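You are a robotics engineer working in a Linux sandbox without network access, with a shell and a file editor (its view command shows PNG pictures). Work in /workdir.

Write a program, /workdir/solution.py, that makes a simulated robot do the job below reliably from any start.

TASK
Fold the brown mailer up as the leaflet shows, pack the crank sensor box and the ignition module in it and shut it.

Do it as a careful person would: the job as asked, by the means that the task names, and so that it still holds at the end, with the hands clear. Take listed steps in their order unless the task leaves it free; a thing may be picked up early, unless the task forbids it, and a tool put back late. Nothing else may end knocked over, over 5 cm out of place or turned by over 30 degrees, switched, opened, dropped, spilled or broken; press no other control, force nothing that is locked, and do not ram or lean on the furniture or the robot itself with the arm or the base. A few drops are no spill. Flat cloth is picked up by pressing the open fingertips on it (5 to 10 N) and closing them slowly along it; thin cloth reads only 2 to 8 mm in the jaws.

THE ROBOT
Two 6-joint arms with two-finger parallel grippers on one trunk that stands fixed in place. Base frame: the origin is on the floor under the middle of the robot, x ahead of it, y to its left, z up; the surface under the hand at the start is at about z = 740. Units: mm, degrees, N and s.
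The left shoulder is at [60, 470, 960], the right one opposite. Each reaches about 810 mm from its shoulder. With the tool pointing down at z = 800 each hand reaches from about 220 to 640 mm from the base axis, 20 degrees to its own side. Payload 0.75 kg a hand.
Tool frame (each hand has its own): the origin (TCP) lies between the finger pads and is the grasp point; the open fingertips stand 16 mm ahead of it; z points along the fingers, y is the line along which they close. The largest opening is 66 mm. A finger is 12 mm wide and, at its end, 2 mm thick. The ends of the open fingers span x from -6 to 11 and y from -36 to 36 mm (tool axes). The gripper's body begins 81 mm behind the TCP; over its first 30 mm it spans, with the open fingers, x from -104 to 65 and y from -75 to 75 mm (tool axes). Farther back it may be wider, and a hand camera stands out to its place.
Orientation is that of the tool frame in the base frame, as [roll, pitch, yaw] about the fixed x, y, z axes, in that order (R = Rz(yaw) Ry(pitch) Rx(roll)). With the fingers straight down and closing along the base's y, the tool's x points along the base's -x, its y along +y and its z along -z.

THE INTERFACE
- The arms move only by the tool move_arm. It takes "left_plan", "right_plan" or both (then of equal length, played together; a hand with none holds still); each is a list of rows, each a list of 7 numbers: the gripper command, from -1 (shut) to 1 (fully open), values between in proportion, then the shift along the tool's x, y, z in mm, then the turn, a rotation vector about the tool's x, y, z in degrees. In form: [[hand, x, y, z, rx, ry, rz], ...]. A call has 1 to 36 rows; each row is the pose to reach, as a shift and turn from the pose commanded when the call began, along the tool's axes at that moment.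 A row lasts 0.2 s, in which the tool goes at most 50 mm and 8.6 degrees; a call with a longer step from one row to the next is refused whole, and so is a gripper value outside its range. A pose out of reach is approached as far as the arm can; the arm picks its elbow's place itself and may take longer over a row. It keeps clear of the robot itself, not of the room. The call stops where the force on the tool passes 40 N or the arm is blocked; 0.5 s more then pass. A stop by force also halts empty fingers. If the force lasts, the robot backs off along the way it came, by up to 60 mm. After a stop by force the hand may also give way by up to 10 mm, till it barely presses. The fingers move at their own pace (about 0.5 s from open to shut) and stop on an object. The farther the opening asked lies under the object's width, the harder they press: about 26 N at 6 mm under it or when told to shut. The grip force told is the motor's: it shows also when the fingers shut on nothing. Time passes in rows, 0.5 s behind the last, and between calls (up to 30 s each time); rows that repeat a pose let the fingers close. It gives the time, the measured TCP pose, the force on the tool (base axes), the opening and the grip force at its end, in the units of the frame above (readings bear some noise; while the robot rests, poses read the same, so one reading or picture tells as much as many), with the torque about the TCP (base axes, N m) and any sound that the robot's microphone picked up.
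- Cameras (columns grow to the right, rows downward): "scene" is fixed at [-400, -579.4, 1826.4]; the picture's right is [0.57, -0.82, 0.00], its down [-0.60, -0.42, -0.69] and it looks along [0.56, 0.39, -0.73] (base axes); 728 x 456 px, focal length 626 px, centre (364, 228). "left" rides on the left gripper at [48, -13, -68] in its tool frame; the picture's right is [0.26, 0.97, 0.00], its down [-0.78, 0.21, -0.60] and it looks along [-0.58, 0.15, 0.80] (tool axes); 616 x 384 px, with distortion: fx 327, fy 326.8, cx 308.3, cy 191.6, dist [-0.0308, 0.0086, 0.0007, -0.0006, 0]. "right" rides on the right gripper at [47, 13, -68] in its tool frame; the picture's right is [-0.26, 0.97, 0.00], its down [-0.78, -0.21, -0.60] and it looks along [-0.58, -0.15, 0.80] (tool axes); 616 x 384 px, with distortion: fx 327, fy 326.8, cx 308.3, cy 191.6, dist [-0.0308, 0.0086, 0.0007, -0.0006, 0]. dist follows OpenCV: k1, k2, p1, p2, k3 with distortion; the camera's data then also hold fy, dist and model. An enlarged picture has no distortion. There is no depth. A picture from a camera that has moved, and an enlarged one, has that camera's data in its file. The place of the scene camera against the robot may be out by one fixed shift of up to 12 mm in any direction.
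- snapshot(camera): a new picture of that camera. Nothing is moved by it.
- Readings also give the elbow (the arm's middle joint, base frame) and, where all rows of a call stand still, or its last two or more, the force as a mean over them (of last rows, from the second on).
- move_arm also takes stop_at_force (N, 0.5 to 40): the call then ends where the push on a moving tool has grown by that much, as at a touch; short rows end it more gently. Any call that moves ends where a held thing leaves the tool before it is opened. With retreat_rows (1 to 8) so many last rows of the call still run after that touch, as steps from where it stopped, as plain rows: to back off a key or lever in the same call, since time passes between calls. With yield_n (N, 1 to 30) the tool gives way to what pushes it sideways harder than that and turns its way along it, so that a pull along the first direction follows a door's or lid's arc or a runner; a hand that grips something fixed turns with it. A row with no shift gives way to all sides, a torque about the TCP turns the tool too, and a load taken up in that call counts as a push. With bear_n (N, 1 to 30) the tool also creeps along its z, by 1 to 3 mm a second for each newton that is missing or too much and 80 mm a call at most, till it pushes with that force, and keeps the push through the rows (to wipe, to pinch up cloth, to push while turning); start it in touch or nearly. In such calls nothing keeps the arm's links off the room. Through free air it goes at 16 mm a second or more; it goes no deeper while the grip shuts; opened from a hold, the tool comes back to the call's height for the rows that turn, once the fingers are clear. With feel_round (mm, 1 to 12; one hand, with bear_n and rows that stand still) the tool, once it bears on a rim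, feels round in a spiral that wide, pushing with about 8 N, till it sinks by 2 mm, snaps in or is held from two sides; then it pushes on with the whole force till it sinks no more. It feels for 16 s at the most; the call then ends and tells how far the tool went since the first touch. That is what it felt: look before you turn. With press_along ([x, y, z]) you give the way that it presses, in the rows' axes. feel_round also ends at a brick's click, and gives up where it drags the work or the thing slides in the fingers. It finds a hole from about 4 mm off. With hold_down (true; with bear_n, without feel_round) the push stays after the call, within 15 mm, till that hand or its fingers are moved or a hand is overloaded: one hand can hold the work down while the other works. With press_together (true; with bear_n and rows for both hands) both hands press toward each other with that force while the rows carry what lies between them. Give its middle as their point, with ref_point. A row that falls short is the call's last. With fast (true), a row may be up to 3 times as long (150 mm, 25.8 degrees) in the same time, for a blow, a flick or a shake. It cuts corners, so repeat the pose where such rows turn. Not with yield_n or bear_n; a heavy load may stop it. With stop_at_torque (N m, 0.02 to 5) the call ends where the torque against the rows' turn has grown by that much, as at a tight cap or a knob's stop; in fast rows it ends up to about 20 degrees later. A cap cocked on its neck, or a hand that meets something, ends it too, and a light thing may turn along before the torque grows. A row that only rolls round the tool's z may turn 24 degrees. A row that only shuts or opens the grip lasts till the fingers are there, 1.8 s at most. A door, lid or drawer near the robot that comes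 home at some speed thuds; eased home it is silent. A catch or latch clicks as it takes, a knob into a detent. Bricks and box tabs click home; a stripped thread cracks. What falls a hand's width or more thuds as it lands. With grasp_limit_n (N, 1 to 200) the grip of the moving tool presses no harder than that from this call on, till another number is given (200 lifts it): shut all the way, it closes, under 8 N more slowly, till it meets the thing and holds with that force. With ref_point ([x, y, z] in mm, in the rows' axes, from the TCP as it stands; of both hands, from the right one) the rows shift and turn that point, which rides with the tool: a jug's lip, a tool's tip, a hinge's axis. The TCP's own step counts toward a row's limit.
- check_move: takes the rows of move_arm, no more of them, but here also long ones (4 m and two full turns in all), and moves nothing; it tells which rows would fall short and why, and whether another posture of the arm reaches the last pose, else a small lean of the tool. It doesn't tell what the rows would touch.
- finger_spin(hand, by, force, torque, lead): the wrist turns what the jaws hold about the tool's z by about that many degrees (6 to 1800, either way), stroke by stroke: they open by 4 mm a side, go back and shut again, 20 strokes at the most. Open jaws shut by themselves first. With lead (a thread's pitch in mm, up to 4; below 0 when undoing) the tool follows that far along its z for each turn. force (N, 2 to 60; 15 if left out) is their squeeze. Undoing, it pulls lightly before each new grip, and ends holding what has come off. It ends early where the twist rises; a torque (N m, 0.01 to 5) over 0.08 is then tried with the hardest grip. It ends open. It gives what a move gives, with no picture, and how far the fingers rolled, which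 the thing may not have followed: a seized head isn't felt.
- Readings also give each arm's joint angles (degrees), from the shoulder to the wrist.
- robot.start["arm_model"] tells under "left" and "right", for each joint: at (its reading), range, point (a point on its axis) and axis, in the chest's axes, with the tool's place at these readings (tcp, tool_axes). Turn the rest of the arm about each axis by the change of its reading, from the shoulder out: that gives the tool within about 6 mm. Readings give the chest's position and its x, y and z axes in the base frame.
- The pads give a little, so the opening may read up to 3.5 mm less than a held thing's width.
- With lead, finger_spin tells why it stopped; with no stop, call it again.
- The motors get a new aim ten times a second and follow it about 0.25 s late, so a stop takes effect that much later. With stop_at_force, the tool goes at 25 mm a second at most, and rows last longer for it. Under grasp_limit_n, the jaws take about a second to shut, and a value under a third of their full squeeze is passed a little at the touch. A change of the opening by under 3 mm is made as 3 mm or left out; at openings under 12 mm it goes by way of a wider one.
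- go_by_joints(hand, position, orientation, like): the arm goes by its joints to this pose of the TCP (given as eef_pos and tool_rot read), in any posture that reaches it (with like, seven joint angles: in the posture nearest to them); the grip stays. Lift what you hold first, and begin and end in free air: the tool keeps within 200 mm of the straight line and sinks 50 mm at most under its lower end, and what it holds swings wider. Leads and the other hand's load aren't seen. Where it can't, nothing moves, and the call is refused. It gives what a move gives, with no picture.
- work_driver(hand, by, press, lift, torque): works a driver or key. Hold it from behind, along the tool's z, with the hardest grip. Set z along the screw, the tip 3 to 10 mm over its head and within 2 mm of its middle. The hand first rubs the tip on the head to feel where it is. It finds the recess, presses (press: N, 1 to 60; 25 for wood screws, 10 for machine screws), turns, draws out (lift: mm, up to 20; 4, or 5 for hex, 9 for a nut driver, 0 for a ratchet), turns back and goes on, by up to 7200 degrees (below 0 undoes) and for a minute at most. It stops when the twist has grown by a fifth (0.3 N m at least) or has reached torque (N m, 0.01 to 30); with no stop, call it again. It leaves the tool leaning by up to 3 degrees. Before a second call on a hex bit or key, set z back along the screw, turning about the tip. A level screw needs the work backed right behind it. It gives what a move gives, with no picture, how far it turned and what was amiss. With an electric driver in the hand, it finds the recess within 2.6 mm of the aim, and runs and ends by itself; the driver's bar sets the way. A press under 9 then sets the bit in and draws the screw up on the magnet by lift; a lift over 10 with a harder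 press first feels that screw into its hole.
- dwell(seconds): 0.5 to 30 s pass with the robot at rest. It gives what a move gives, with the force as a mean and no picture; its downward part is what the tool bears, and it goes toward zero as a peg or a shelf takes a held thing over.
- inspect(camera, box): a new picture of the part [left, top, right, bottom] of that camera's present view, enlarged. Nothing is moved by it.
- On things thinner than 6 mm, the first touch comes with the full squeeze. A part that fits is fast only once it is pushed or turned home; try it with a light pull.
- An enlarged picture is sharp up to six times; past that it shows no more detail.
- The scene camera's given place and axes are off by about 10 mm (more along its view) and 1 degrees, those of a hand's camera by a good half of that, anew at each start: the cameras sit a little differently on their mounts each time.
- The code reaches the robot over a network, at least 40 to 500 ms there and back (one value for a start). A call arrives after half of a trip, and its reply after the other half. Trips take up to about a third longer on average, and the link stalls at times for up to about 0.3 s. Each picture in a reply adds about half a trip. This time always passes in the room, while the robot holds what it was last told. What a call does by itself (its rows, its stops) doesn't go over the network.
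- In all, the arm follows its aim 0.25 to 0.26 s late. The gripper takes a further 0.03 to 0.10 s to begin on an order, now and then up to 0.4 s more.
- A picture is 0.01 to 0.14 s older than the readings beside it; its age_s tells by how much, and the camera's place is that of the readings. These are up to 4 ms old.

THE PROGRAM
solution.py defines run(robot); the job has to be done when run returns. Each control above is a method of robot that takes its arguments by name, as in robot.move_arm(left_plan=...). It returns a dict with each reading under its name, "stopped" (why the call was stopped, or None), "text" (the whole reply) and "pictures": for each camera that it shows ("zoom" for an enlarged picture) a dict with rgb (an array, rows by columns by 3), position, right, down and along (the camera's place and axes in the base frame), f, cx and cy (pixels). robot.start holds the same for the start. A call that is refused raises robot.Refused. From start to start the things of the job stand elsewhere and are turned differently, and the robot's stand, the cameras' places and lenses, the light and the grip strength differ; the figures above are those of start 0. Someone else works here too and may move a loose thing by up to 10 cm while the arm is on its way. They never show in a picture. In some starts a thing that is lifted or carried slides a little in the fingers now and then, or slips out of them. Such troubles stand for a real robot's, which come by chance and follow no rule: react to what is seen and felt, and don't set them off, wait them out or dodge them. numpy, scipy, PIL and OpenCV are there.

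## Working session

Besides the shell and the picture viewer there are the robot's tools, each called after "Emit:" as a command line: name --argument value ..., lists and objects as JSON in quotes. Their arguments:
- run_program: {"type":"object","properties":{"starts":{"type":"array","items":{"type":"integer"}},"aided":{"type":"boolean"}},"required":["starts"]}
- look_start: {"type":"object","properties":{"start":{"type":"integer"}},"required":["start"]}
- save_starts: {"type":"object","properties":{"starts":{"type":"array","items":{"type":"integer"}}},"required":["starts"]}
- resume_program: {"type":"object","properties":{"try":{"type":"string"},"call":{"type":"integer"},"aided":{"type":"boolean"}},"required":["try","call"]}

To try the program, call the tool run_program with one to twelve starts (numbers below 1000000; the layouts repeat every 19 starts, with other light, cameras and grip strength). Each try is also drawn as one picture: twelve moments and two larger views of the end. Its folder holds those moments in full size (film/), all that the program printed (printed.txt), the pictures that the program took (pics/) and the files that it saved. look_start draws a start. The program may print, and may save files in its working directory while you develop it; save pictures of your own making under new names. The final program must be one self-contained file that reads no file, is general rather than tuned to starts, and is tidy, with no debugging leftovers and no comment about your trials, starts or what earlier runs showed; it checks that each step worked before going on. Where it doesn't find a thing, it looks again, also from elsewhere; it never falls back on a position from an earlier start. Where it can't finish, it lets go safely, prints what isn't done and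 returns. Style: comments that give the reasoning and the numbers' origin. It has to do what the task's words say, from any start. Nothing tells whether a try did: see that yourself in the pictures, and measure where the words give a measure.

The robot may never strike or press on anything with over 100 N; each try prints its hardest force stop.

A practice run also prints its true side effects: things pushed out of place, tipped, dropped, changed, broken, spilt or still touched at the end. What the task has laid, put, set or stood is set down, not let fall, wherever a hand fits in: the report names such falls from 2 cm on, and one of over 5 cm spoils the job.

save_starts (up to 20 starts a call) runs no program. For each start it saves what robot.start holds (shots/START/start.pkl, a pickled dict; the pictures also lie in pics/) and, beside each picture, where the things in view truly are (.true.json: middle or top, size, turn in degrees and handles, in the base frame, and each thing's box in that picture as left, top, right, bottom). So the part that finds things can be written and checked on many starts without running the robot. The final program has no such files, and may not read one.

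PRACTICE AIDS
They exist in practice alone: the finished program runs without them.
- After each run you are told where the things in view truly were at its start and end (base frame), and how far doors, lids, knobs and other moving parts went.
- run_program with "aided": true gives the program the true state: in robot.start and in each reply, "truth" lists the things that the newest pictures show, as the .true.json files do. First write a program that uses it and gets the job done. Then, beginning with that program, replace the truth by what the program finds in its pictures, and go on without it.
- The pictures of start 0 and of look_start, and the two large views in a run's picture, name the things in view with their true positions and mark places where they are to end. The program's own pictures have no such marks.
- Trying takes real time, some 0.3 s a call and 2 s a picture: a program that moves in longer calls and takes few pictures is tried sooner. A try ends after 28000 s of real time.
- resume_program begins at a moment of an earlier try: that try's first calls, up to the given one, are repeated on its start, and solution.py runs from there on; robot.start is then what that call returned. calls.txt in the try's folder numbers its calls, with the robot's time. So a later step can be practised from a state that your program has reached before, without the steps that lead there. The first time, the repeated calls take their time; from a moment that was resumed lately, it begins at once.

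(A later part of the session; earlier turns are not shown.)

Emit:
run_program --starts '[310,311,312,313,314,315,316,317,318,319,320,321]'

```text
start 310: the program ran to its end; ended at 1104 s after 627 calls; force stops 0; side effects: none; picture: runs/079_start310/film.png
truly, at the start (base frame, mm): brown mailer middle [293.0, 96.0, 741.0], turned -64.0 degrees; crank sensor box middle [520.0, -202.0, 749.0], turned -31.0 degrees; brown mailer inside top [297.0, 98.0, 743.0], turned -64.0 degrees; ignition module middle [289.0, 438.0, 748.0], turned -126.0 degrees; brown mailer right front ear middle [267.0, -43.0, 741.0], turned to -0.0 degrees (shut 90.0, open 0.0); brown mailer right outer wall middle [348.0, -16.0, 741.0], turned to -0.0 degrees (shut 90.0, open 0.0); brown mailer right wall top middle [363.0, -48.0, 741.0], turned to 0.0 degrees (shut 90.0, open 0.0); brown mailer right inner wall middle [378.0, -79.0, 741.0], turned to 0.0 degrees (shut 90.0, open 0.0); brown mailer front wall middle [217.0, 59.0, 741.0], turned to 0.0 degrees (shut 90.0, open 0.0); brown mailer right back ear middle [419.0, 30.0, 741.0], turned to 0.0 degrees (shut 90.0, open 0.0); brown mailer back wall middle [371.0, 133.0, 741.0], turned to -0.0 degrees (shut 90.0, open 0.0); brown mailer left lid wing middle [400.0, 265.0, 741.0], turned to 0.0 degrees (shut 90.0, open 0.0); brown mailer left back ear middle [319.0, 235.0, 741.0], turned to 0.0 degrees (shut 90.0, open 0.0); brown mailer left front ear middle [168.0, 162.0, 741.0], turned to -0.0 degrees (shut 90.0, open 0.0); brown mailer lid middle [446.0, 170.0, 741.0], turned to -0.0 degrees (shut 90.0, open 0.0); brown mailer right lid wing middle [492.0, 75.0, 741.0], turned to 0.0 degrees (shut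 90.0, open 0.0)
truly, at the end (base frame, mm): brown mailer middle [420.0, 3.0, 741.0], turned -93.0 degrees; crank sensor box middle [423.0, -33.0, 752.0], turned -2.0 degrees; brown mailer inside top [424.0, 3.0, 743.0], turned -93.0 degrees; ignition module middle [434.0, 35.0, 751.0], turned 178.0 degrees; brown mailer right wall top middle [415.0, -87.0, 805.0], turned to 88.5 degrees (shut 90.0, open 0.0); brown mailer left wall top middle [426.0, 93.0, 804.0], turned to 91.6 degrees (shut 90.0, open 0.0); brown mailer right outer wall middle [415.0, -90.0, 773.0], turned to 89.6 degrees (shut 90.0, open 0.0); brown mailer left outer wall middle [426.0, 96.0, 773.0], turned to 89.6 degrees (shut 90.0, open 0.0); brown mailer right inner wall middle [415.0, -83.0, 774.0], turned to 90.9 degrees (shut 90.0, open 0.0); brown mailer right lid wing middle [417.0, -79.0, 779.0], turned to 90.4 degrees (shut 90.0, open 0.0); brown mailer left inner wall middle [425.0, 89.0, 773.0], turned to 87.7 degrees (shut 90.0, open 0.0); brown mailer right back ear middle [444.0, -89.0, 771.0], turned to 89.5 degrees (shut 90.0, open 0.0); brown mailer left lid wing middle [426.0, 85.0, 779.0], turned to 90.1 degrees (shut 90.0, open 0.0); brown mailer lid middle [421.0, 3.0, 802.0], turned to 91.5 degrees (shut 90.0, open 0.0); brown mailer tuck flap middle [369.0, 6.0, 772.0], turned to 88.1 degrees (shut 90.0, open 0.0); brown mailer front wall middle [366.0, 6.0, 773.0], turned to 89.3 degrees (shut 90.0, open 0.0)
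truly, parts that move: brown mailer right front ear turns from 90 (shut) to 0 (open) degrees: -0 at the start, -26.9 to 158.4 on the way, 89.5 at the end; brown mailer right outer wall turns from 90 (shut) to 0 (open) degrees: -0 at the start, -0 to 90.5 on the way, 89.6 at the end; brown mailer right wall top turns from 90 (shut) to 0 (open) degrees: 0 at the start, -0.2 to 98 on the way, 88.5 at the end; brown mailer right inner wall turns from 90 (shut) to 0 (open) degrees: 0 at the start, 0 to 110.9 on the way, 90.9 at the end; brown mailer front wall turns from 90 (shut) to 0 (open) degrees: 0 at the start, 0 to 148.2 on the way, 89.3 at the end; brown mailer right back ear turns from 90 (shut) to 0 (open) degrees: 0 at the start, -36 to 156.5 on the way, 89.5 at the end; brown mailer back wall turns from 90 (shut) to 0 (open) degrees: -0 at the start, -0 to 150.3 on the way, 91 at the end; brown mailer left lid wing turns from 90 (shut) to 0 (open) degrees: 0 at the start, 0 to 154.5 on the way, 90.1 at the end
The mailer is folded, packed and shut.

start 311: the program ran to its end; ended at 1020 s after 603 calls; force stops 0; side effects: none; picture: runs/079_start311/film.png
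truly, at the start (base frame, mm): brown mailer middle [355.0, -34.0, 741.0], turned -81.0 degrees; crank sensor box middle [332.0, -392.0, 749.0], turned -169.0 degrees; brown mailer inside top [359.0, -33.0, 743.0], turned -81.0 degrees; ignition module middle [374.0, 292.0, 748.0], turned -9.0 degrees; brown mailer left outer wall middle [335.0, 90.0, 741.0], turned to -0.0 degrees (shut 90.0, open 0.0); brown mailer left wall top middle [330.0, 124.0, 741.0], turned to 0.0 degrees (shut 90.0, open 0.0); brown mailer left inner wall middle [325.0, 158.0, 741.0], turned to 0.0 degrees (shut 90.0, open 0.0); brown mailer left back ear middle [420.0, 92.0, 741.0], turned to 0.0 degrees (shut 90.0, open 0.0); brown mailer left front ear middle [254.0, 65.0, 741.0], turned to -0.0 degrees (shut 90.0, open 0.0); brown mailer right front ear middle [290.0, -159.0, 741.0], turned to -0.0 degrees (shut 90.0, open 0.0); brown mailer right outer wall middle [375.0, -157.0, 741.0], turned to -0.0 degrees (shut 90.0, open 0.0); brown mailer right wall top middle [380.0, -192.0, 741.0], turned to 0.0 degrees (shut 90.0, open 0.0); brown mailer front wall middle [271.0, -47.0, 741.0], turned to 0.0 degrees (shut 90.0, open 0.0); brown mailer right inner wall middle [386.0, -225.0, 741.0], turned to 0.0 degrees (shut 90.0, open 0.0); brown mailer back wall middle [440.0, -20.0, 741.0], turned to -0.0 degrees (shut 90.0, open 0.0); brown mailer left lid wing middle [506.0, 97.0, 741.0], turned to 0.0 degrees (shut 90.0, open 0.0)
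truly, at the end (base frame, mm): brown mailer middle [413.0, -1.0, 741.0], turned -93.0 degrees; crank sensor box middle [417.0, -34.0, 752.0], turned 178.0 degrees; brown mailer inside top [417.0, -1.0, 743.0], turned -93.0 degrees; ignition module middle [415.0, 30.0, 751.0], turned -2.0 degrees; brown mailer right wall top middle [409.0, -91.0, 805.0], turned to 88.1 degrees (shut 90.0, open 0.0); brown mailer left wall top middle [417.0, 89.0, 805.0], turned to 90.0 degrees (shut 90.0, open 0.0); brown mailer left outer wall middle [418.0, 93.0, 773.0], turned to 89.6 degrees (shut 90.0, open 0.0); brown mailer right outer wall middle [409.0, -94.0, 773.0], turned to 89.6 degrees (shut 90.0, open 0.0); brown mailer left inner wall middle [417.0, 85.0, 774.0], turned to 89.4 degrees (shut 90.0, open 0.0); brown mailer right inner wall middle [409.0, -87.0, 774.0], turned to 91.3 degrees (shut 90.0, open 0.0); brown mailer left lid wing middle [418.0, 81.0, 779.0], turned to 90.8 degrees (shut 90.0, open 0.0); brown mailer right lid wing middle [410.0, -82.0, 779.0], turned to 91.3 degrees (shut 90.0, open 0.0); brown mailer right back ear middle [438.0, -92.0, 771.0], turned to 89.5 degrees (shut 90.0, open 0.0); brown mailer lid middle [414.0, -1.0, 802.0], turned to 91.5 degrees (shut 90.0, open 0.0); brown mailer tuck flap middle [362.0, 2.0, 772.0], turned to 88.1 degrees (shut 90.0, open 0.0); brown mailer front wall middle [359.0, 2.0, 773.0], turned to 89.3 degrees (shut 90.0, open 0.0)
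truly, parts that move: brown mailer left outer wall turns from 90 (shut) to 0 (open) degrees: -0 at the start, -0.3 to 90.4 on the way, 89.6 at the end; brown mailer left wall top turns from 90 (shut) to 0 (open) degrees: 0 at the start, -0.2 to 99 on the way, 90 at the end; brown mailer left inner wall turns from 90 (shut) to 0 (open) degrees: 0 at the start, 0 to 107.9 on the way, 89.4 at the end; brown mailer left back ear turns from 90 (shut) to 0 (open) degrees: 0 at the start, -37.9 to 154.9 on the way, 89.5 at the end; brown mailer left front ear turns from 90 (shut) to 0 (open) degrees: -0 at the start, -24.9 to 159.9 on the way, 89.5 at the end; brown mailer right front ear turns from 90 (shut) to 0 (open) degrees: -0 at the start, -24.9 to 156.8 on the way, 89.5 at the end; brown mailer right outer wall turns from 90 (shut) to 0 (open) degrees: -0 at the start, -0.1 to 90.4 on the way, 89.6 at the end; brown mailer right wall top turns from 90 (shut) to 0 (open) degrees: 0 at the start, -0.2 to 98 on the way, 88.1 at the end
The mailer is folded, packed and shut.

start 312: the program ran to its end; ended at 1176 s after 655 calls; force stops 0; side effects: none; picture: runs/079_start312/film.png
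truly, at the start (base frame, mm): brown mailer middle [344.0, 110.0, 741.0], turned -126.0 degrees; crank sensor box middle [400.0, -240.0, 749.0], turned 130.0 degrees; brown mailer inside top [347.0, 108.0, 743.0], turned -126.0 degrees; ignition module middle [366.0, 478.0, 748.0], turned -14.0 degrees; brown mailer right back ear middle [346.0, -32.0, 741.0], turned to 0.0 degrees (shut 90.0, open 0.0); brown mailer right lid wing middle [420.0, -74.0, 741.0], turned to 0.0 degrees (shut 90.0, open 0.0); brown mailer right outer wall middle [271.0, 8.0, 741.0], turned to -0.0 degrees (shut 90.0, open 0.0); brown mailer right wall top middle [250.0, -20.0, 741.0], turned to 0.0 degrees (shut 90.0, open 0.0); brown mailer right inner wall middle [230.0, -48.0, 741.0], turned to 0.0 degrees (shut 90.0, open 0.0); brown mailer back wall middle [413.0, 60.0, 741.0], turned to -0.0 degrees (shut 90.0, open 0.0); brown mailer lid middle [481.0, 11.0, 741.0], turned to -0.0 degrees (shut 90.0, open 0.0); brown mailer right front ear middle [209.0, 67.0, 741.0], turned to -0.0 degrees (shut 90.0, open 0.0); brown mailer tuck flap middle [546.0, -36.0, 741.0], turned to -0.0 degrees (shut 90.0, open 0.0); brown mailer left inner wall middle [457.0, 268.0, 741.0], turned to 0.0 degrees (shut 90.0, open 0.0); brown mailer left front ear middle [342.0, 251.0, 741.0], turned to -0.0 degrees (shut 90.0, open 0.0); brown mailer left wall top middle [437.0, 240.0, 741.0], turned to 0.0 degrees (shut 90.0, open 0.0)
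truly, at the end (base frame, mm): brown mailer middle [430.0, 1.0, 741.0], turned -90.0 degrees; crank sensor box middle [433.0, -27.0, 752.0], turned -178.0 degrees; brown mailer inside top [434.0, 1.0, 743.0], turned -90.0 degrees; ignition module middle [431.0, 34.0, 751.0], turned 1.0 degrees; brown mailer right wall top middle [430.0, -89.0, 805.0], turned to 89.0 degrees (shut 90.0, open 0.0); brown mailer left wall top middle [429.0, 91.0, 805.0], turned to 89.0 degrees (shut 90.0, open 0.0); brown mailer right outer wall middle [430.0, -92.0, 773.0], turned to 89.6 degrees (shut 90.0, open 0.0); brown mailer left outer wall middle [429.0, 95.0, 773.0], turned to 89.6 degrees (shut 90.0, open 0.0); brown mailer right inner wall middle [430.0, -85.0, 774.0], turned to 90.3 degrees (shut 90.0, open 0.0); brown mailer right lid wing middle [431.0, -81.0, 779.0], turned to 90.1 degrees (shut 90.0, open 0.0); brown mailer left inner wall middle [429.0, 88.0, 774.0], turned to 90.4 degrees (shut 90.0, open 0.0); brown mailer left lid wing middle [431.0, 82.0, 779.0], turned to 92.0 degrees (shut 90.0, open 0.0); brown mailer lid middle [430.0, 1.0, 802.0], turned to 91.5 degrees (shut 90.0, open 0.0); brown mailer tuck flap middle [378.0, 1.0, 772.0], turned to 88.1 degrees (shut 90.0, open 0.0); brown mailer front wall middle [375.0, 1.0, 773.0], turned to 89.3 degrees (shut 90.0, open 0.0); brown mailer back wall middle [483.0, 1.0, 773.0], turned to 91.0 degrees (shut 90.0, open 0.0)
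truly, parts that move: brown mailer right back ear turns from 90 (shut) to 0 (open) degrees: 0 at the start, -30.3 to 152 on the way, 89.5 at the end; brown mailer right lid wing turns from 90 (shut) to 0 (open) degrees: 0 at the start, -19.4 to 154.4 on the way, 90.1 at the end; brown mailer right outer wall turns from 90 (shut) to 0 (open) degrees: -0 at the start, -0.1 to 90.4 on the way, 89.6 at the end; brown mailer right wall top turns from 90 (shut) to 0 (open) degrees: 0 at the start, -0.3 to 96.3 on the way, 89 at the end; brown mailer right inner wall turns from 90 (shut) to 0 (open) degrees: 0 at the start, 0 to 112.7 on the way, 90.3 at the end; brown mailer back wall turns from 90 (shut) to 0 (open) degrees: -0 at the start, -0 to 149.1 on the way, 91 at the end; brown mailer lid turns from 90 (shut) to 0 (open) degrees: -0 at the start, -2.1 to 91.5 on the way, 91.5 at the end; brown mailer right front ear turns from 90 (shut) to 0 (open) degrees: -0 at the start, -27.8 to 158.7 on the way, 89.5 at the end
Trying again: the ignition module is not in the hand
The mailer is folded, packed and shut.

start 313: the program ran to its end; ended at 1127 s after 617 calls; force stops 0; side effects: none; picture: runs/079_start313/film.png
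truly, at the start (base frame, mm): brown mailer middle [369.0, -103.0, 741.0], turned -95.0 degrees; crank sensor box middle [471.0, -358.0, 749.0], turned -122.0 degrees; brown mailer inside top [373.0, -103.0, 743.0], turned -95.0 degrees; ignition module middle [452.0, 157.0, 748.0], turned 115.0 degrees; brown mailer right inner wall middle [352.0, -296.0, 741.0], turned to 0.0 degrees (shut 90.0, open 0.0); brown mailer right wall top middle [355.0, -262.0, 741.0], turned to 0.0 degrees (shut 90.0, open 0.0); brown mailer right outer wall middle [358.0, -228.0, 741.0], turned to -0.0 degrees (shut 90.0, open 0.0); brown mailer right back ear middle [443.0, -224.0, 741.0], turned to 0.0 degrees (shut 90.0, open 0.0); brown mailer left inner wall middle [387.0, 90.0, 741.0], turned to 0.0 degrees (shut 90.0, open 0.0); brown mailer left wall top middle [384.0, 56.0, 741.0], turned to 0.0 degrees (shut 90.0, open 0.0); brown mailer left outer wall middle [381.0, 21.0, 741.0], turned to -0.0 degrees (shut 90.0, open 0.0); brown mailer left front ear middle [296.0, 18.0, 741.0], turned to -0.0 degrees (shut 90.0, open 0.0); brown mailer right front ear middle [275.0, -209.0, 741.0], turned to -0.0 degrees (shut 90.0, open 0.0); brown mailer right lid wing middle [529.0, -223.0, 741.0], turned to 0.0 degrees (shut 90.0, open 0.0); brown mailer left back ear middle [463.0, 3.0, 741.0], turned to 0.0 degrees (shut 90.0, open 0.0); brown mailer back wall middle [455.0, -111.0, 741.0], turned to -0.0 degrees (shut 90.0, open 0.0)
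truly, at the end (base frame, mm): brown mailer middle [416.0, -1.0, 741.0], turned -93.0 degrees; crank sensor box middle [418.0, -31.0, 752.0], turned 179.0 degrees; brown mailer inside top [420.0, -1.0, 743.0], turned -93.0 degrees; ignition module middle [422.0, 28.0, 751.0], turned 177.0 degrees; brown mailer left wall top middle [421.0, 89.0, 805.0], turned to 89.6 degrees (shut 90.0, open 0.0); brown mailer right wall top middle [411.0, -91.0, 805.0], turned to 88.2 degrees (shut 90.0, open 0.0); brown mailer left outer wall middle [421.0, 92.0, 773.0], turned to 89.6 degrees (shut 90.0, open 0.0); brown mailer right outer wall middle [411.0, -95.0, 773.0], turned to 89.6 degrees (shut 90.0, open 0.0); brown mailer left inner wall middle [421.0, 85.0, 774.0], turned to 89.8 degrees (shut 90.0, open 0.0); brown mailer left lid wing middle [422.0, 80.0, 779.0], turned to 91.0 degrees (shut 90.0, open 0.0); brown mailer right inner wall middle [411.0, -88.0, 774.0], turned to 91.1 degrees (shut 90.0, open 0.0); brown mailer right lid wing middle [413.0, -83.0, 779.0], turned to 91.3 degrees (shut 90.0, open 0.0); brown mailer lid middle [416.0, -1.0, 802.0], turned to 91.5 degrees (shut 90.0, open 0.0); brown mailer tuck flap middle [365.0, 2.0, 772.0], turned to 88.1 degrees (shut 90.0, open 0.0); brown mailer front wall middle [362.0, 2.0, 773.0], turned to 89.4 degrees (shut 90.0, open 0.0); brown mailer back wall middle [469.0, -4.0, 773.0], turned to 91.0 degrees (shut 90.0, open 0.0)
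truly, parts that move: brown mailer right inner wall turns from 90 (shut) to 0 (open) degrees: 0 at the start, -0.1 to 112.8 on the way, 91.1 at the end; brown mailer right wall top turns from 90 (shut) to 0 (open) degrees: 0 at the start, -0.2 to 94.1 on the way, 88.2 at the end; brown mailer right outer wall turns from 90 (shut) to 0 (open) degrees: -0 at the start, -0 to 90.8 on the way, 89.6 at the end; brown mailer right back ear turns from 90 (shut) to 0 (open) degrees: 0 at the start, -48.4 to 156.6 on the way, 89.5 at the end; brown mailer left inner wall turns from 90 (shut) to 0 (open) degrees: 0 at the start, 0 to 111.9 on the way, 89.8 at the end; brown mailer left wall top turns from 90 (shut) to 0 (open) degrees: 0 at the start, -0.2 to 98.6 on the way, 89.6 at the end; brown mailer left outer wall turns from 90 (shut) to 0 (open) degrees: -0 at the start, -0.1 to 90.4 on the way, 89.6 at the end; brown mailer left front ear turns from 90 (shut) to 0 (open) degrees: -0 at the start, -25.5 to 155.9 on the way, 89.5 at the end
The mailer is folded, packed and shut.

start 314: the program ran to its end; ended at 1071 s after 600 calls; force stops 0; side effects: none; picture: runs/079_start314/film.png
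truly, at the start (base frame, mm): brown mailer middle [316.0, 13.0, 741.0], turned -122.0 degrees; crank sensor box middle [344.0, -372.0, 749.0], turned -7.0 degrees; brown mailer inside top [320.0, 11.0, 743.0], turned -122.0 degrees; ignition module middle [440.0, 343.0, 748.0], turned -143.0 degrees; brown mailer left outer wall middle [383.0, 119.0, 741.0], turned to -0.0 degrees (shut 90.0, open 0.0); brown mailer left front ear middle [306.0, 155.0, 741.0], turned to -0.0 degrees (shut 90.0, open 0.0); brown mailer left wall top middle [402.0, 149.0, 741.0], turned to 0.0 degrees (shut 90.0, open 0.0); brown mailer left inner wall middle [420.0, 178.0, 741.0], turned to 0.0 degrees (shut 90.0, open 0.0); brown mailer front wall middle [244.0, 59.0, 741.0], turned to 0.0 degrees (shut 90.0, open 0.0); brown mailer left back ear middle [448.0, 65.0, 741.0], turned to 0.0 degrees (shut 90.0, open 0.0); brown mailer right back ear middle [327.0, -128.0, 741.0], turned to 0.0 degrees (shut 90.0, open 0.0); brown mailer back wall middle [389.0, -32.0, 741.0], turned to -0.0 degrees (shut 90.0, open 0.0); brown mailer right lid wing middle [404.0, -166.0, 741.0], turned to 0.0 degrees (shut 90.0, open 0.0); brown mailer right outer wall middle [250.0, -92.0, 741.0], turned to -0.0 degrees (shut 90.0, open 0.0); brown mailer right wall top middle [231.0, -122.0, 741.0], turned to 0.0 degrees (shut 90.0, open 0.0); brown mailer right inner wall middle [213.0, -151.0, 741.0], turned to 0.0 degrees (shut 90.0, open 0.0)
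truly, at the end (base frame, mm): brown mailer middle [411.0, -2.0, 741.0], turned -93.0 degrees; crank sensor box middle [411.0, -34.0, 752.0], turned -1.0 degrees; brown mailer inside top [415.0, -2.0, 743.0], turned -93.0 degrees; ignition module middle [418.0, 30.0, 751.0], turned 176.0 degrees; brown mailer right wall top middle [407.0, -92.0, 805.0], turned to 87.9 degrees (shut 90.0, open 0.0); brown mailer left wall top middle [415.0, 88.0, 805.0], turned to 89.6 degrees (shut 90.0, open 0.0); brown mailer right outer wall middle [407.0, -96.0, 773.0], turned to 89.6 degrees (shut 90.0, open 0.0); brown mailer left outer wall middle [415.0, 91.0, 773.0], turned to 89.6 degrees (shut 90.0, open 0.0); brown mailer right inner wall middle [407.0, -89.0, 774.0], turned to 91.5 degrees (shut 90.0, open 0.0); brown mailer left inner wall middle [415.0, 84.0, 774.0], turned to 89.7 degrees (shut 90.0, open 0.0); brown mailer right lid wing middle [408.0, -84.0, 779.0], turned to 91.8 degrees (shut 90.0, open 0.0); brown mailer left lid wing middle [416.0, 79.0, 779.0], turned to 90.4 degrees (shut 90.0, open 0.0); brown mailer right back ear middle [436.0, -94.0, 771.0], turned to 89.5 degrees (shut 90.0, open 0.0); brown mailer lid middle [411.0, -2.0, 802.0], turned to 91.5 degrees (shut 90.0, open 0.0); brown mailer tuck flap middle [359.0, 0.0, 772.0], turned to 88.1 degrees (shut 90.0, open 0.0); brown mailer front wall middle [356.0, 0.0, 773.0], turned to 89.4 degrees (shut 90.0, open 0.0)
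truly, parts that move: brown mailer left outer wall turns from 90 (shut) to 0 (open) degrees: -0 at the start, -1 to 90.4 on the way, 89.6 at the end; brown mailer left front ear turns from 90 (shut) to 0 (open) degrees: -0 at the start, -25.7 to 159 on the way, 89.5 at the end; brown mailer left wall top turns from 90 (shut) to 0 (open) degrees: 0 at the start, -0.2 to 98.9 on the way, 89.6 at the end; brown mailer left inner wall turns from 90 (shut) to 0 (open) degrees: 0 at the start, 0 to 110.6 on the way, 89.7 at the end; brown mailer front wall turns from 90 (shut) to 0 (open) degrees: 0 at the start, 0 to 147.6 on the way, 89.4 at the end; brown mailer left back ear turns from 90 (shut) to 0 (open) degrees: 0 at the start, -38.4 to 156.5 on the way, 89.5 at the end; brown mailer right back ear turns from 90 (shut) to 0 (open) degrees: 0 at the start, -38.4 to 153.9 on the way, 89.5 at the end; brown mailer back wall turns from 90 (shut) to 0 (open) degrees: -0 at the start, -0 to 150.6 on the way, 91 at the end
The mailer is folded, packed and shut.

start 315: the program ran to its end; ended at 1206 s after 637 calls; force stops 0; side effects: none; picture: runs/079_start315/film.png
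truly, at the start (base frame, mm): brown mailer middle [349.0, 74.0, 741.0], turned -115.0 degrees; crank sensor box middle [452.0, -296.0, 749.0], turned 178.0 degrees; brown mailer inside top [352.0, 72.0, 743.0], turned -115.0 degrees; ignition module middle [326.0, 415.0, 748.0], turned -97.0 degrees; brown mailer right outer wall middle [295.0, -39.0, 741.0], turned to -0.0 degrees (shut 90.0, open 0.0); brown mailer right wall top middle [280.0, -71.0, 741.0], turned to 0.0 degrees (shut 90.0, open 0.0); brown mailer left front ear middle [322.0, 213.0, 741.0], turned to -0.0 degrees (shut 90.0, open 0.0); brown mailer right inner wall middle [265.0, -102.0, 741.0], turned to 0.0 degrees (shut 90.0, open 0.0); brown mailer right front ear middle [224.0, 7.0, 741.0], turned to -0.0 degrees (shut 90.0, open 0.0); brown mailer front wall middle [272.0, 110.0, 741.0], turned to 0.0 degrees (shut 90.0, open 0.0); brown mailer right back ear middle [376.0, -65.0, 741.0], turned to 0.0 degrees (shut 90.0, open 0.0); brown mailer left outer wall middle [403.0, 187.0, 741.0], turned to -0.0 degrees (shut 90.0, open 0.0); brown mailer left wall top middle [418.0, 218.0, 741.0], turned to 0.0 degrees (shut 90.0, open 0.0); brown mailer left inner wall middle [432.0, 249.0, 741.0], turned to 0.0 degrees (shut 90.0, open 0.0); brown mailer back wall middle [426.0, 37.0, 741.0], turned to -0.0 degrees (shut 90.0, open 0.0); brown mailer left back ear middle [474.0, 140.0, 741.0], turned to 0.0 degrees (shut 90.0, open 0.0)
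truly, at the end (base frame, mm): brown mailer middle [413.0, -1.0, 741.0], turned -94.0 degrees; crank sensor box middle [413.0, -28.0, 752.0], turned 177.0 degrees; brown mailer inside top [417.0, -1.0, 743.0], turned -94.0 degrees; ignition module middle [417.0, 31.0, 751.0], turned -4.0 degrees; brown mailer right wall top middle [407.0, -91.0, 805.0], turned to 88.4 degrees (shut 90.0, open 0.0); brown mailer left wall top middle [419.0, 89.0, 805.0], turned to 88.8 degrees (shut 90.0, open 0.0); brown mailer right outer wall middle [407.0, -94.0, 773.0], turned to 89.6 degrees (shut 90.0, open 0.0); brown mailer left outer wall middle [419.0, 93.0, 773.0], turned to 89.6 degrees (shut 90.0, open 0.0); brown mailer right inner wall middle [407.0, -87.0, 774.0], turned to 91.0 degrees (shut 90.0, open 0.0); brown mailer right lid wing middle [409.0, -82.0, 779.0], turned to 91.2 degrees (shut 90.0, open 0.0); brown mailer left inner wall middle [419.0, 85.0, 774.0], turned to 90.6 degrees (shut 90.0, open 0.0); brown mailer left lid wing middle [420.0, 80.0, 779.0], turned to 91.0 degrees (shut 90.0, open 0.0); brown mailer lid middle [414.0, -1.0, 802.0], turned to 91.5 degrees (shut 90.0, open 0.0); brown mailer tuck flap middle [362.0, 3.0, 772.0], turned to 88.1 degrees (shut 90.0, open 0.0); brown mailer front wall middle [359.0, 3.0, 773.0], turned to 89.3 degrees (shut 90.0, open 0.0); brown mailer back wall middle [466.0, -4.0, 773.0], turned to 91.0 degrees (shut 90.0, open 0.0)
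truly, parts that move: brown mailer right outer wall turns from 90 (shut) to 0 (open) degrees: -0 at the start, -0.1 to 90.5 on the way, 89.6 at the end; brown mailer right wall top turns from 90 (shut) to 0 (open) degrees: 0 at the start, -0.2 to 95.3 on the way, 88.4 at the end; brown mailer left front ear turns from 90 (shut) to 0 (open) degrees: -0 at the start, -27.8 to 157.2 on the way, 89.5 at the end; brown mailer right inner wall turns from 90 (shut) to 0 (open) degrees: 0 at the start, 0 to 111.1 on the way, 91 at the end; brown mailer right front ear turns from 90 (shut) to 0 (open) degrees: -0 at the start, -27.8 to 157.1 on the way, 89.5 at the end; brown mailer front wall turns from 90 (shut) to 0 (open) degrees: 0 at the start, 0 to 148.5 on the way, 89.3 at the end; brown mailer right back ear turns from 90 (shut) to 0 (open) degrees: 0 at the start, -33.3 to 156.7 on the way, 89.5 at the end; brown mailer left outer wall turns from 90 (shut) to 0 (open) degrees: -0 at the start, -0.4 to 90.4 on the way, 89.6 at the end
The mailer is folded, packed and shut.

start 316: the program ran to its end; ended at 1190 s after 605 calls; force stops 0; side effects: none; picture: runs/079_start316/film.png
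truly, at the start (base frame, mm): brown mailer middle [349.0, -58.0, 741.0], turned -87.0 degrees; crank sensor box middle [336.0, -364.0, 749.0], turned 153.0 degrees; brown mailer inside top [353.0, -57.0, 743.0], turned -87.0 degrees; ignition module middle [399.0, 300.0, 748.0], turned -128.0 degrees; brown mailer left outer wall middle [342.0, 67.0, 742.0], turned to -0.0 degrees (shut 90.0, open 0.0); brown mailer left wall top middle [340.0, 102.0, 742.0], turned to -0.0 degrees (shut 90.0, open 0.0); brown mailer left inner wall middle [338.0, 136.0, 742.0], turned to -0.0 degrees (shut 90.0, open 0.0); brown mailer left back ear middle [427.0, 60.0, 741.0], turned to 0.0 degrees (shut 90.0, open 0.0); brown mailer left front ear middle [259.0, 51.0, 742.0], turned to -0.0 degrees (shut 90.0, open 0.0); brown mailer back wall middle [434.0, -53.0, 741.0], turned to -0.0 degrees (shut 90.0, open 0.0); brown mailer front wall middle [264.0, -62.0, 741.0], turned to 0.0 degrees (shut 90.0, open 0.0); brown mailer left lid wing middle [513.0, 57.0, 741.0], turned to 0.0 degrees (shut 90.0, open 0.0); brown mailer lid middle [518.0, -48.0, 741.0], turned to -0.0 degrees (shut 90.0, open 0.0); brown mailer right inner wall middle [359.0, -252.0, 741.0], turned to -0.0 degrees (shut 90.0, open 0.0); brown mailer right wall top middle [358.0, -217.0, 741.0], turned to -0.0 degrees (shut 90.0, open 0.0); brown mailer right outer wall middle [356.0, -183.0, 741.0], turned to -0.0 degrees (shut 90.0, open 0.0)
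truly, at the end (base frame, mm): brown mailer middle [413.0, 2.0, 741.0], turned -93.0 degrees; crank sensor box middle [414.0, -29.0, 752.0], turned 179.0 degrees; brown mailer inside top [417.0, 2.0, 743.0], turned -93.0 degrees; ignition module middle [420.0, 32.0, 751.0], turned 177.0 degrees; brown mailer right wall top middle [408.0, -88.0, 805.0], turned to 89.0 degrees (shut 90.0, open 0.0); brown mailer left wall top middle [417.0, 92.0, 805.0], turned to 89.2 degrees (shut 90.0, open 0.0); brown mailer right outer wall middle [408.0, -92.0, 773.0], turned to 89.6 degrees (shut 90.0, open 0.0); brown mailer left outer wall middle [417.0, 95.0, 773.0], turned to 89.6 degrees (shut 90.0, open 0.0); brown mailer right inner wall middle [408.0, -85.0, 774.0], turned to 90.4 degrees (shut 90.0, open 0.0); brown mailer right lid wing middle [410.0, -80.0, 779.0], turned to 90.4 degrees (shut 90.0, open 0.0); brown mailer left inner wall middle [417.0, 88.0, 774.0], turned to 90.2 degrees (shut 90.0, open 0.0); brown mailer left lid wing middle [418.0, 83.0, 779.0], turned to 90.6 degrees (shut 90.0, open 0.0); brown mailer lid middle [413.0, 2.0, 802.0], turned to 91.5 degrees (shut 90.0, open 0.0); brown mailer tuck flap middle [361.0, 4.0, 772.0], turned to 88.1 degrees (shut 90.0, open 0.0); brown mailer front wall middle [358.0, 4.0, 773.0], turned to 89.3 degrees (shut 90.0, open 0.0); brown mailer back wall middle [466.0, -1.0, 773.0], turned to 91.0 degrees (shut 90.0, open 0.0)
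truly, parts that move: brown mailer left outer wall turns from 90 (shut) to 0 (open) degrees: -0 at the start, -0.8 to 90.4 on the way, 89.6 at the end; brown mailer left wall top turns from 90 (shut) to 0 (open) degrees: -0 at the start, -0.2 to 98.8 on the way, 89.2 at the end; brown mailer left inner wall turns from 90 (shut) to 0 (open) degrees: -0 at the start, -0 to 110.3 on the way, 90.2 at the end; brown mailer left back ear turns from 90 (shut) to 0 (open) degrees: 0 at the start, -44.3 to 155.8 on the way, 89.5 at the end; brown mailer left front ear turns from 90 (shut) to 0 (open) degrees: -0 at the start, -25.2 to 156.7 on the way, 89.5 at the end; brown mailer back wall turns from 90 (shut) to 0 (open) degrees: -0 at the start, -0 to 152.1 on the way, 91 at the end; brown mailer front wall turns from 90 (shut) to 0 (open) degrees: 0 at the start, 0 to 147.6 on the way, 89.3 at the end; brown mailer left lid wing turns from 90 (shut) to 0 (open) degrees: 0 at the start, -1.3 to 154.7 on the way, 90.6 at the end
The mailer is folded, packed and shut.

start 317: the program ran to its end; ended at 1137 s after 643 calls; force stops 1, the hardest at 44 N; side effects: none; picture: runs/079_start317/film.png
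truly, at the start (base frame, mm): brown mailer middle [341.0, -84.0, 741.0], turned -99.0 degrees; crank sensor box middle [390.0, -412.0, 749.0], turned -66.0 degrees; brown mailer inside top [345.0, -85.0, 743.0], turned -99.0 degrees; ignition module middle [284.0, 171.0, 748.0], turned -10.0 degrees; brown mailer right inner wall middle [312.0, -276.0, 741.0], turned to 0.0 degrees (shut 90.0, open 0.0); brown mailer right back ear middle [407.0, -209.0, 741.0], turned to 0.0 degrees (shut 90.0, open 0.0); brown mailer right wall top middle [317.0, -242.0, 741.0], turned to 0.0 degrees (shut 90.0, open 0.0); brown mailer right outer wall middle [322.0, -208.0, 741.0], turned to -0.0 degrees (shut 90.0, open 0.0); brown mailer right lid wing middle [493.0, -214.0, 741.0], turned to 0.0 degrees (shut 90.0, open 0.0); brown mailer left front ear middle [274.0, 41.0, 741.0], turned to -0.0 degrees (shut 90.0, open 0.0); brown mailer right front ear middle [240.0, -184.0, 741.0], turned to -0.0 degrees (shut 90.0, open 0.0); brown mailer left outer wall middle [359.0, 39.0, 741.0], turned to -0.0 degrees (shut 90.0, open 0.0); brown mailer left wall top middle [364.0, 74.0, 741.0], turned to 0.0 degrees (shut 90.0, open 0.0); brown mailer left inner wall middle [370.0, 108.0, 741.0], turned to 0.0 degrees (shut 90.0, open 0.0); brown mailer back wall middle [425.0, -97.0, 741.0], turned to -0.0 degrees (shut 90.0, open 0.0); brown mailer lid middle [508.0, -110.0, 741.0], turned to -0.0 degrees (shut 90.0, open 0.0)
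truly, at the end (base frame, mm): brown mailer middle [423.0, 8.0, 741.0], turned -87.0 degrees; crank sensor box middle [430.0, -24.0, 752.0], turned 4.0 degrees; brown mailer inside top [427.0, 8.0, 743.0], turned -87.0 degrees; ignition module middle [423.0, 38.0, 751.0], turned 3.0 degrees; brown mailer right wall top middle [428.0, -82.0, 805.0], turned to 88.2 degrees (shut 90.0, open 0.0); brown mailer left wall top middle [417.0, 98.0, 805.0], turned to 88.9 degrees (shut 90.0, open 0.0); brown mailer right outer wall middle [428.0, -86.0, 773.0], turned to 89.6 degrees (shut 90.0, open 0.0); brown mailer left outer wall middle [417.0, 101.0, 773.0], turned to 89.6 degrees (shut 90.0, open 0.0); brown mailer right inner wall middle [428.0, -78.0, 774.0], turned to 91.2 degrees (shut 90.0, open 0.0); brown mailer right lid wing middle [429.0, -74.0, 779.0], turned to 90.6 degrees (shut 90.0, open 0.0); brown mailer left inner wall middle [417.0, 94.0, 774.0], turned to 90.4 degrees (shut 90.0, open 0.0); brown mailer left lid wing middle [419.0, 89.0, 779.0], turned to 91.8 degrees (shut 90.0, open 0.0); brown mailer right back ear middle [458.0, -80.0, 771.0], turned to 89.5 degrees (shut 90.0, open 0.0); brown mailer lid middle [423.0, 8.0, 802.0], turned to 91.5 degrees (shut 90.0, open 0.0); brown mailer tuck flap middle [371.0, 5.0, 772.0], turned to 88.1 degrees (shut 90.0, open 0.0); brown mailer front wall middle [368.0, 4.0, 773.0], turned to 89.4 degrees (shut 90.0, open 0.0)
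truly, parts that move: brown mailer right inner wall turns from 90 (shut) to 0 (open) degrees: 0 at the start, 0 to 110.4 on the way, 91.2 at the end; brown mailer right back ear turns from 90 (shut) to 0 (open) degrees: 0 at the start, -36.9 to 155.6 on the way, 89.5 at the end; brown mailer right wall top turns from 90 (shut) to 0 (open) degrees: 0 at the start, -0.4 to 97.3 on the way, 88.2 at the end; brown mailer right outer wall turns from 90 (shut) to 0 (open) degrees: -0 at the start, -0 to 90.5 on the way, 89.6 at the end; brown mailer right lid wing turns from 90 (shut) to 0 (open) degrees: 0 at the start, -19 to 154.4 on the way, 90.6 at the end; brown mailer left front ear turns from 90 (shut) to 0 (open) degrees: -0 at the start, -23.9 to 159.3 on the way, 89.5 at the end; brown mailer right front ear turns from 90 (shut) to 0 (open) degrees: -0 at the start, -23.9 to 160.2 on the way, 89.5 at the end; brown mailer left outer wall turns from 90 (shut) to 0 (open) degrees: -0 at the start, -0.4 to 90.5 on the way, 89.6 at the end
The mailer is folded, packed and shut.

start 318: the program ran to its end; ended at 1095 s after 623 calls; force stops 0; side effects: none; picture: runs/079_start318/film.png
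truly, at the start (base frame, mm): brown mailer middle [323.0, 3.0, 741.0], turned -73.0 degrees; crank sensor box middle [421.0, -244.0, 749.0], turned 17.0 degrees; brown mailer inside top [327.0, 4.0, 743.0], turned -73.0 degrees; ignition module middle [332.0, 370.0, 748.0], turned -179.0 degrees; brown mailer right outer wall middle [360.0, -117.0, 741.0], turned to -0.0 degrees (shut 90.0, open 0.0); brown mailer right wall top middle [370.0, -150.0, 741.0], turned to 0.0 degrees (shut 90.0, open 0.0); brown mailer right front ear middle [276.0, -130.0, 741.0], turned to -0.0 degrees (shut 90.0, open 0.0); brown mailer right inner wall middle [380.0, -183.0, 741.0], turned to 0.0 degrees (shut 90.0, open 0.0); brown mailer left outer wall middle [287.0, 123.0, 741.0], turned to -0.0 degrees (shut 90.0, open 0.0); brown mailer left back ear middle [371.0, 136.0, 741.0], turned to 0.0 degrees (shut 90.0, open 0.0); brown mailer left wall top middle [277.0, 156.0, 741.0], turned to 0.0 degrees (shut 90.0, open 0.0); brown mailer right back ear middle [437.0, -81.0, 741.0], turned to 0.0 degrees (shut 90.0, open 0.0); brown mailer left inner wall middle [267.0, 189.0, 741.0], turned to 0.0 degrees (shut 90.0, open 0.0); brown mailer front wall middle [242.0, -22.0, 741.0], turned to 0.0 degrees (shut 90.0, open 0.0); brown mailer left front ear middle [210.0, 87.0, 741.0], turned to -0.0 degrees (shut 90.0, open 0.0); brown mailer left lid wing middle [455.0, 153.0, 741.0], turned to 0.0 degrees (shut 90.0, open 0.0)
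truly, at the end (base frame, mm): brown mailer middle [418.0, 1.0, 741.0], turned -93.0 degrees; crank sensor box middle [421.0, -29.0, 752.0], turned -3.0 degrees; brown mailer inside top [422.0, 1.0, 743.0], turned -93.0 degrees; ignition module middle [424.0, 35.0, 751.0], turned 178.0 degrees; brown mailer right wall top middle [413.0, -89.0, 805.0], turned to 88.2 degrees (shut 90.0, open 0.0); brown mailer left wall top middle [423.0, 91.0, 804.0], turned to 90.6 degrees (shut 90.0, open 0.0); brown mailer right outer wall middle [412.0, -92.0, 773.0], turned to 89.6 degrees (shut 90.0, open 0.0); brown mailer left outer wall middle [423.0, 94.0, 773.0], turned to 89.6 degrees (shut 90.0, open 0.0); brown mailer right inner wall middle [413.0, -85.0, 774.0], turned to 91.1 degrees (shut 90.0, open 0.0); brown mailer right lid wing middle [414.0, -80.0, 779.0], turned to 91.6 degrees (shut 90.0, open 0.0); brown mailer left inner wall middle [423.0, 87.0, 773.0], turned to 88.8 degrees (shut 90.0, open 0.0); brown mailer left lid wing middle [424.0, 83.0, 779.0], turned to 89.8 degrees (shut 90.0, open 0.0); brown mailer lid middle [418.0, 1.0, 802.0], turned to 91.5 degrees (shut 90.0, open 0.0); brown mailer tuck flap middle [366.0, 4.0, 772.0], turned to 88.1 degrees (shut 90.0, open 0.0); brown mailer front wall middle [363.0, 4.0, 773.0], turned to 89.4 degrees (shut 90.0, open 0.0); brown mailer back wall middle [471.0, -2.0, 773.0], turned to 91.0 degrees (shut 90.0, open 0.0)
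truly, parts that move: brown mailer right outer wall turns from 90 (shut) to 0 (open) degrees: -0 at the start, -0.1 to 90.5 on the way, 89.6 at the end; brown mailer right wall top turns from 90 (shut) to 0 (open) degrees: 0 at the start, -0.2 to 98 on the way, 88.2 at the end; brown mailer right front ear turns from 90 (shut) to 0 (open) degrees: -0 at the start, -24.2 to 159.7 on the way, 89.5 at the end; brown mailer right inner wall turns from 90 (shut) to 0 (open) degrees: 0 at the start, 0 to 110.5 on the way, 91.1 at the end; brown mailer left outer wall turns from 90 (shut) to 0 (open) degrees: -0 at the start, -0.6 to 90.4 on the way, 89.6 at the end; brown mailer left back ear turns from 90 (shut) to 0 (open) degrees: 0 at the start, -30.4 to 156.8 on the way, 89.5 at the end; brown mailer left wall top turns from 90 (shut) to 0 (open) degrees: 0 at the start, -0.2 to 98.8 on the way, 90.6 at the end; brown mailer right back ear turns from 90 (shut) to 0 (open) degrees: 0 at the start, -30.4 to 159.2 on the way, 89.5 at the end
The mailer is folded, packed and shut.

start 319: the program ran to its end; ended at 1075 s after 616 calls; force stops 0; side effects: none; picture: runs/079_start319/film.png
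truly, at the start (base frame, mm): brown mailer middle [306.0, -51.0, 741.0], turned -96.0 degrees; crank sensor box middle [461.0, -374.0, 749.0], turned -118.0 degrees; brown mailer inside top [310.0, -51.0, 743.0], turned -96.0 degrees; ignition module middle [339.0, 277.0, 748.0], turned -137.0 degrees; brown mailer left outer wall middle [319.0, 73.0, 741.0], turned to -0.0 degrees (shut 90.0, open 0.0); brown mailer left wall top middle [323.0, 108.0, 741.0], turned to 0.0 degrees (shut 90.0, open 0.0); brown mailer left inner wall middle [327.0, 142.0, 741.0], turned to 0.0 degrees (shut 90.0, open 0.0); brown mailer left back ear middle [402.0, 53.0, 741.0], turned to 0.0 degrees (shut 90.0, open 0.0); brown mailer left front ear middle [235.0, 71.0, 741.0], turned to -0.0 degrees (shut 90.0, open 0.0); brown mailer right lid wing middle [463.0, -174.0, 741.0], turned to 0.0 degrees (shut 90.0, open 0.0); brown mailer right back ear middle [377.0, -173.0, 741.0], turned to 0.0 degrees (shut 90.0, open 0.0); brown mailer back wall middle [391.0, -60.0, 741.0], turned to -0.0 degrees (shut 90.0, open 0.0); brown mailer left lid wing middle [486.0, 35.0, 741.0], turned to 0.0 degrees (shut 90.0, open 0.0); brown mailer right inner wall middle [284.0, -244.0, 741.0], turned to 0.0 degrees (shut 90.0, open 0.0); brown mailer right wall top middle [288.0, -210.0, 741.0], turned to 0.0 degrees (shut 90.0, open 0.0); brown mailer front wall middle [221.0, -42.0, 741.0], turned to 0.0 degrees (shut 90.0, open 0.0)
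truly, at the end (base frame, mm): brown mailer middle [410.0, 0.0, 741.0], turned -93.0 degrees; crank sensor box middle [410.0, -30.0, 752.0], turned 178.0 degrees; brown mailer inside top [414.0, -1.0, 743.0], turned -93.0 degrees; ignition module middle [419.0, 32.0, 751.0], turned 178.0 degrees; brown mailer right wall top middle [406.0, -91.0, 805.0], turned to 89.0 degrees (shut 90.0, open 0.0); brown mailer left wall top middle [415.0, 90.0, 805.0], turned to 89.5 degrees (shut 90.0, open 0.0); brown mailer right outer wall middle [405.0, -94.0, 773.0], turned to 89.6 degrees (shut 90.0, open 0.0); brown mailer left outer wall middle [415.0, 93.0, 773.0], turned to 89.6 degrees (shut 90.0, open 0.0); brown mailer right inner wall middle [406.0, -87.0, 774.0], turned to 90.4 degrees (shut 90.0, open 0.0); brown mailer right lid wing middle [407.0, -82.0, 779.0], turned to 91.6 degrees (shut 90.0, open 0.0); brown mailer left inner wall middle [415.0, 86.0, 774.0], turned to 89.8 degrees (shut 90.0, open 0.0); brown mailer left lid wing middle [416.0, 81.0, 779.0], turned to 89.7 degrees (shut 90.0, open 0.0); brown mailer lid middle [411.0, -1.0, 802.0], turned to 91.5 degrees (shut 90.0, open 0.0); brown mailer tuck flap middle [359.0, 2.0, 772.0], turned to 88.1 degrees (shut 90.0, open 0.0); brown mailer front wall middle [356.0, 2.0, 773.0], turned to 89.3 degrees (shut 90.0, open 0.0); brown mailer back wall middle [464.0, -3.0, 773.0], turned to 91.0 degrees (shut 90.0, open 0.0)
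truly, parts that move: brown mailer left outer wall turns from 90 (shut) to 0 (open) degrees: -0 at the start, -0.6 to 90.4 on the way, 89.6 at the end; brown mailer left wall top turns from 90 (shut) to 0 (open) degrees: 0 at the start, -0.2 to 98.3 on the way, 89.5 at the end; brown mailer left inner wall turns from 90 (shut) to 0 (open) degrees: 0 at the start, 0 to 107.9 on the way, 89.8 at the end; brown mailer left back ear turns from 90 (shut) to 0 (open) degrees: 0 at the start, -29.4 to 151.1 on the way, 89.5 at the end; brown mailer left front ear turns from 90 (shut) to 0 (open) degrees: -0 at the start, -25.8 to 159.2 on the way, 89.5 at the end; brown mailer right lid wing turns from 90 (shut) to 0 (open) degrees: 0 at the start, -18.9 to 156.1 on the way, 91.6 at the end; brown mailer right back ear turns from 90 (shut) to 0 (open) degrees: 0 at the start, -29.4 to 157.9 on the way, 89.5 at the end; brown mailer back wall turns from 90 (shut) to 0 (open) degrees: -0 at the start, -0 to 148.6 on the way, 91 at the end
The mailer is folded, packed and shut.

start 320: the program ran to its end; ended at 1098 s after 624 calls; force stops 0; side effects: none; picture: runs/079_start320/film.png
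truly, at the start (base frame, mm): brown mailer middle [323.0, -103.0, 741.0], turned -64.0 degrees; crank sensor box middle [415.0, -456.0, 749.0], turned 39.0 degrees; brown mailer inside top [327.0, -101.0, 743.0], turned -64.0 degrees; ignition module middle [367.0, 175.0, 748.0], turned -56.0 degrees; brown mailer left outer wall middle [269.0, 10.0, 741.0], turned to -0.0 degrees (shut 90.0, open 0.0); brown mailer left wall top middle [254.0, 42.0, 741.0], turned to 0.0 degrees (shut 90.0, open 0.0); brown mailer right inner wall middle [407.0, -278.0, 741.0], turned to 0.0 degrees (shut 90.0, open 0.0); brown mailer left inner wall middle [240.0, 72.0, 741.0], turned to 0.0 degrees (shut 90.0, open 0.0); brown mailer left back ear middle [350.0, 36.0, 741.0], turned to 0.0 degrees (shut 90.0, open 0.0); brown mailer left front ear middle [198.0, -36.0, 741.0], turned to -0.0 degrees (shut 90.0, open 0.0); brown mailer right wall top middle [392.0, -247.0, 741.0], turned to 0.0 degrees (shut 90.0, open 0.0); brown mailer back wall middle [401.0, -66.0, 741.0], turned to -0.0 degrees (shut 90.0, open 0.0); brown mailer right outer wall middle [377.0, -215.0, 741.0], turned to -0.0 degrees (shut 90.0, open 0.0); brown mailer left lid wing middle [431.0, 65.0, 741.0], turned to 0.0 degrees (shut 90.0, open 0.0); brown mailer front wall middle [246.0, -139.0, 741.0], turned to 0.0 degrees (shut 90.0, open 0.0); brown mailer right front ear middle [296.0, -242.0, 741.0], turned to -0.0 degrees (shut 90.0, open 0.0)
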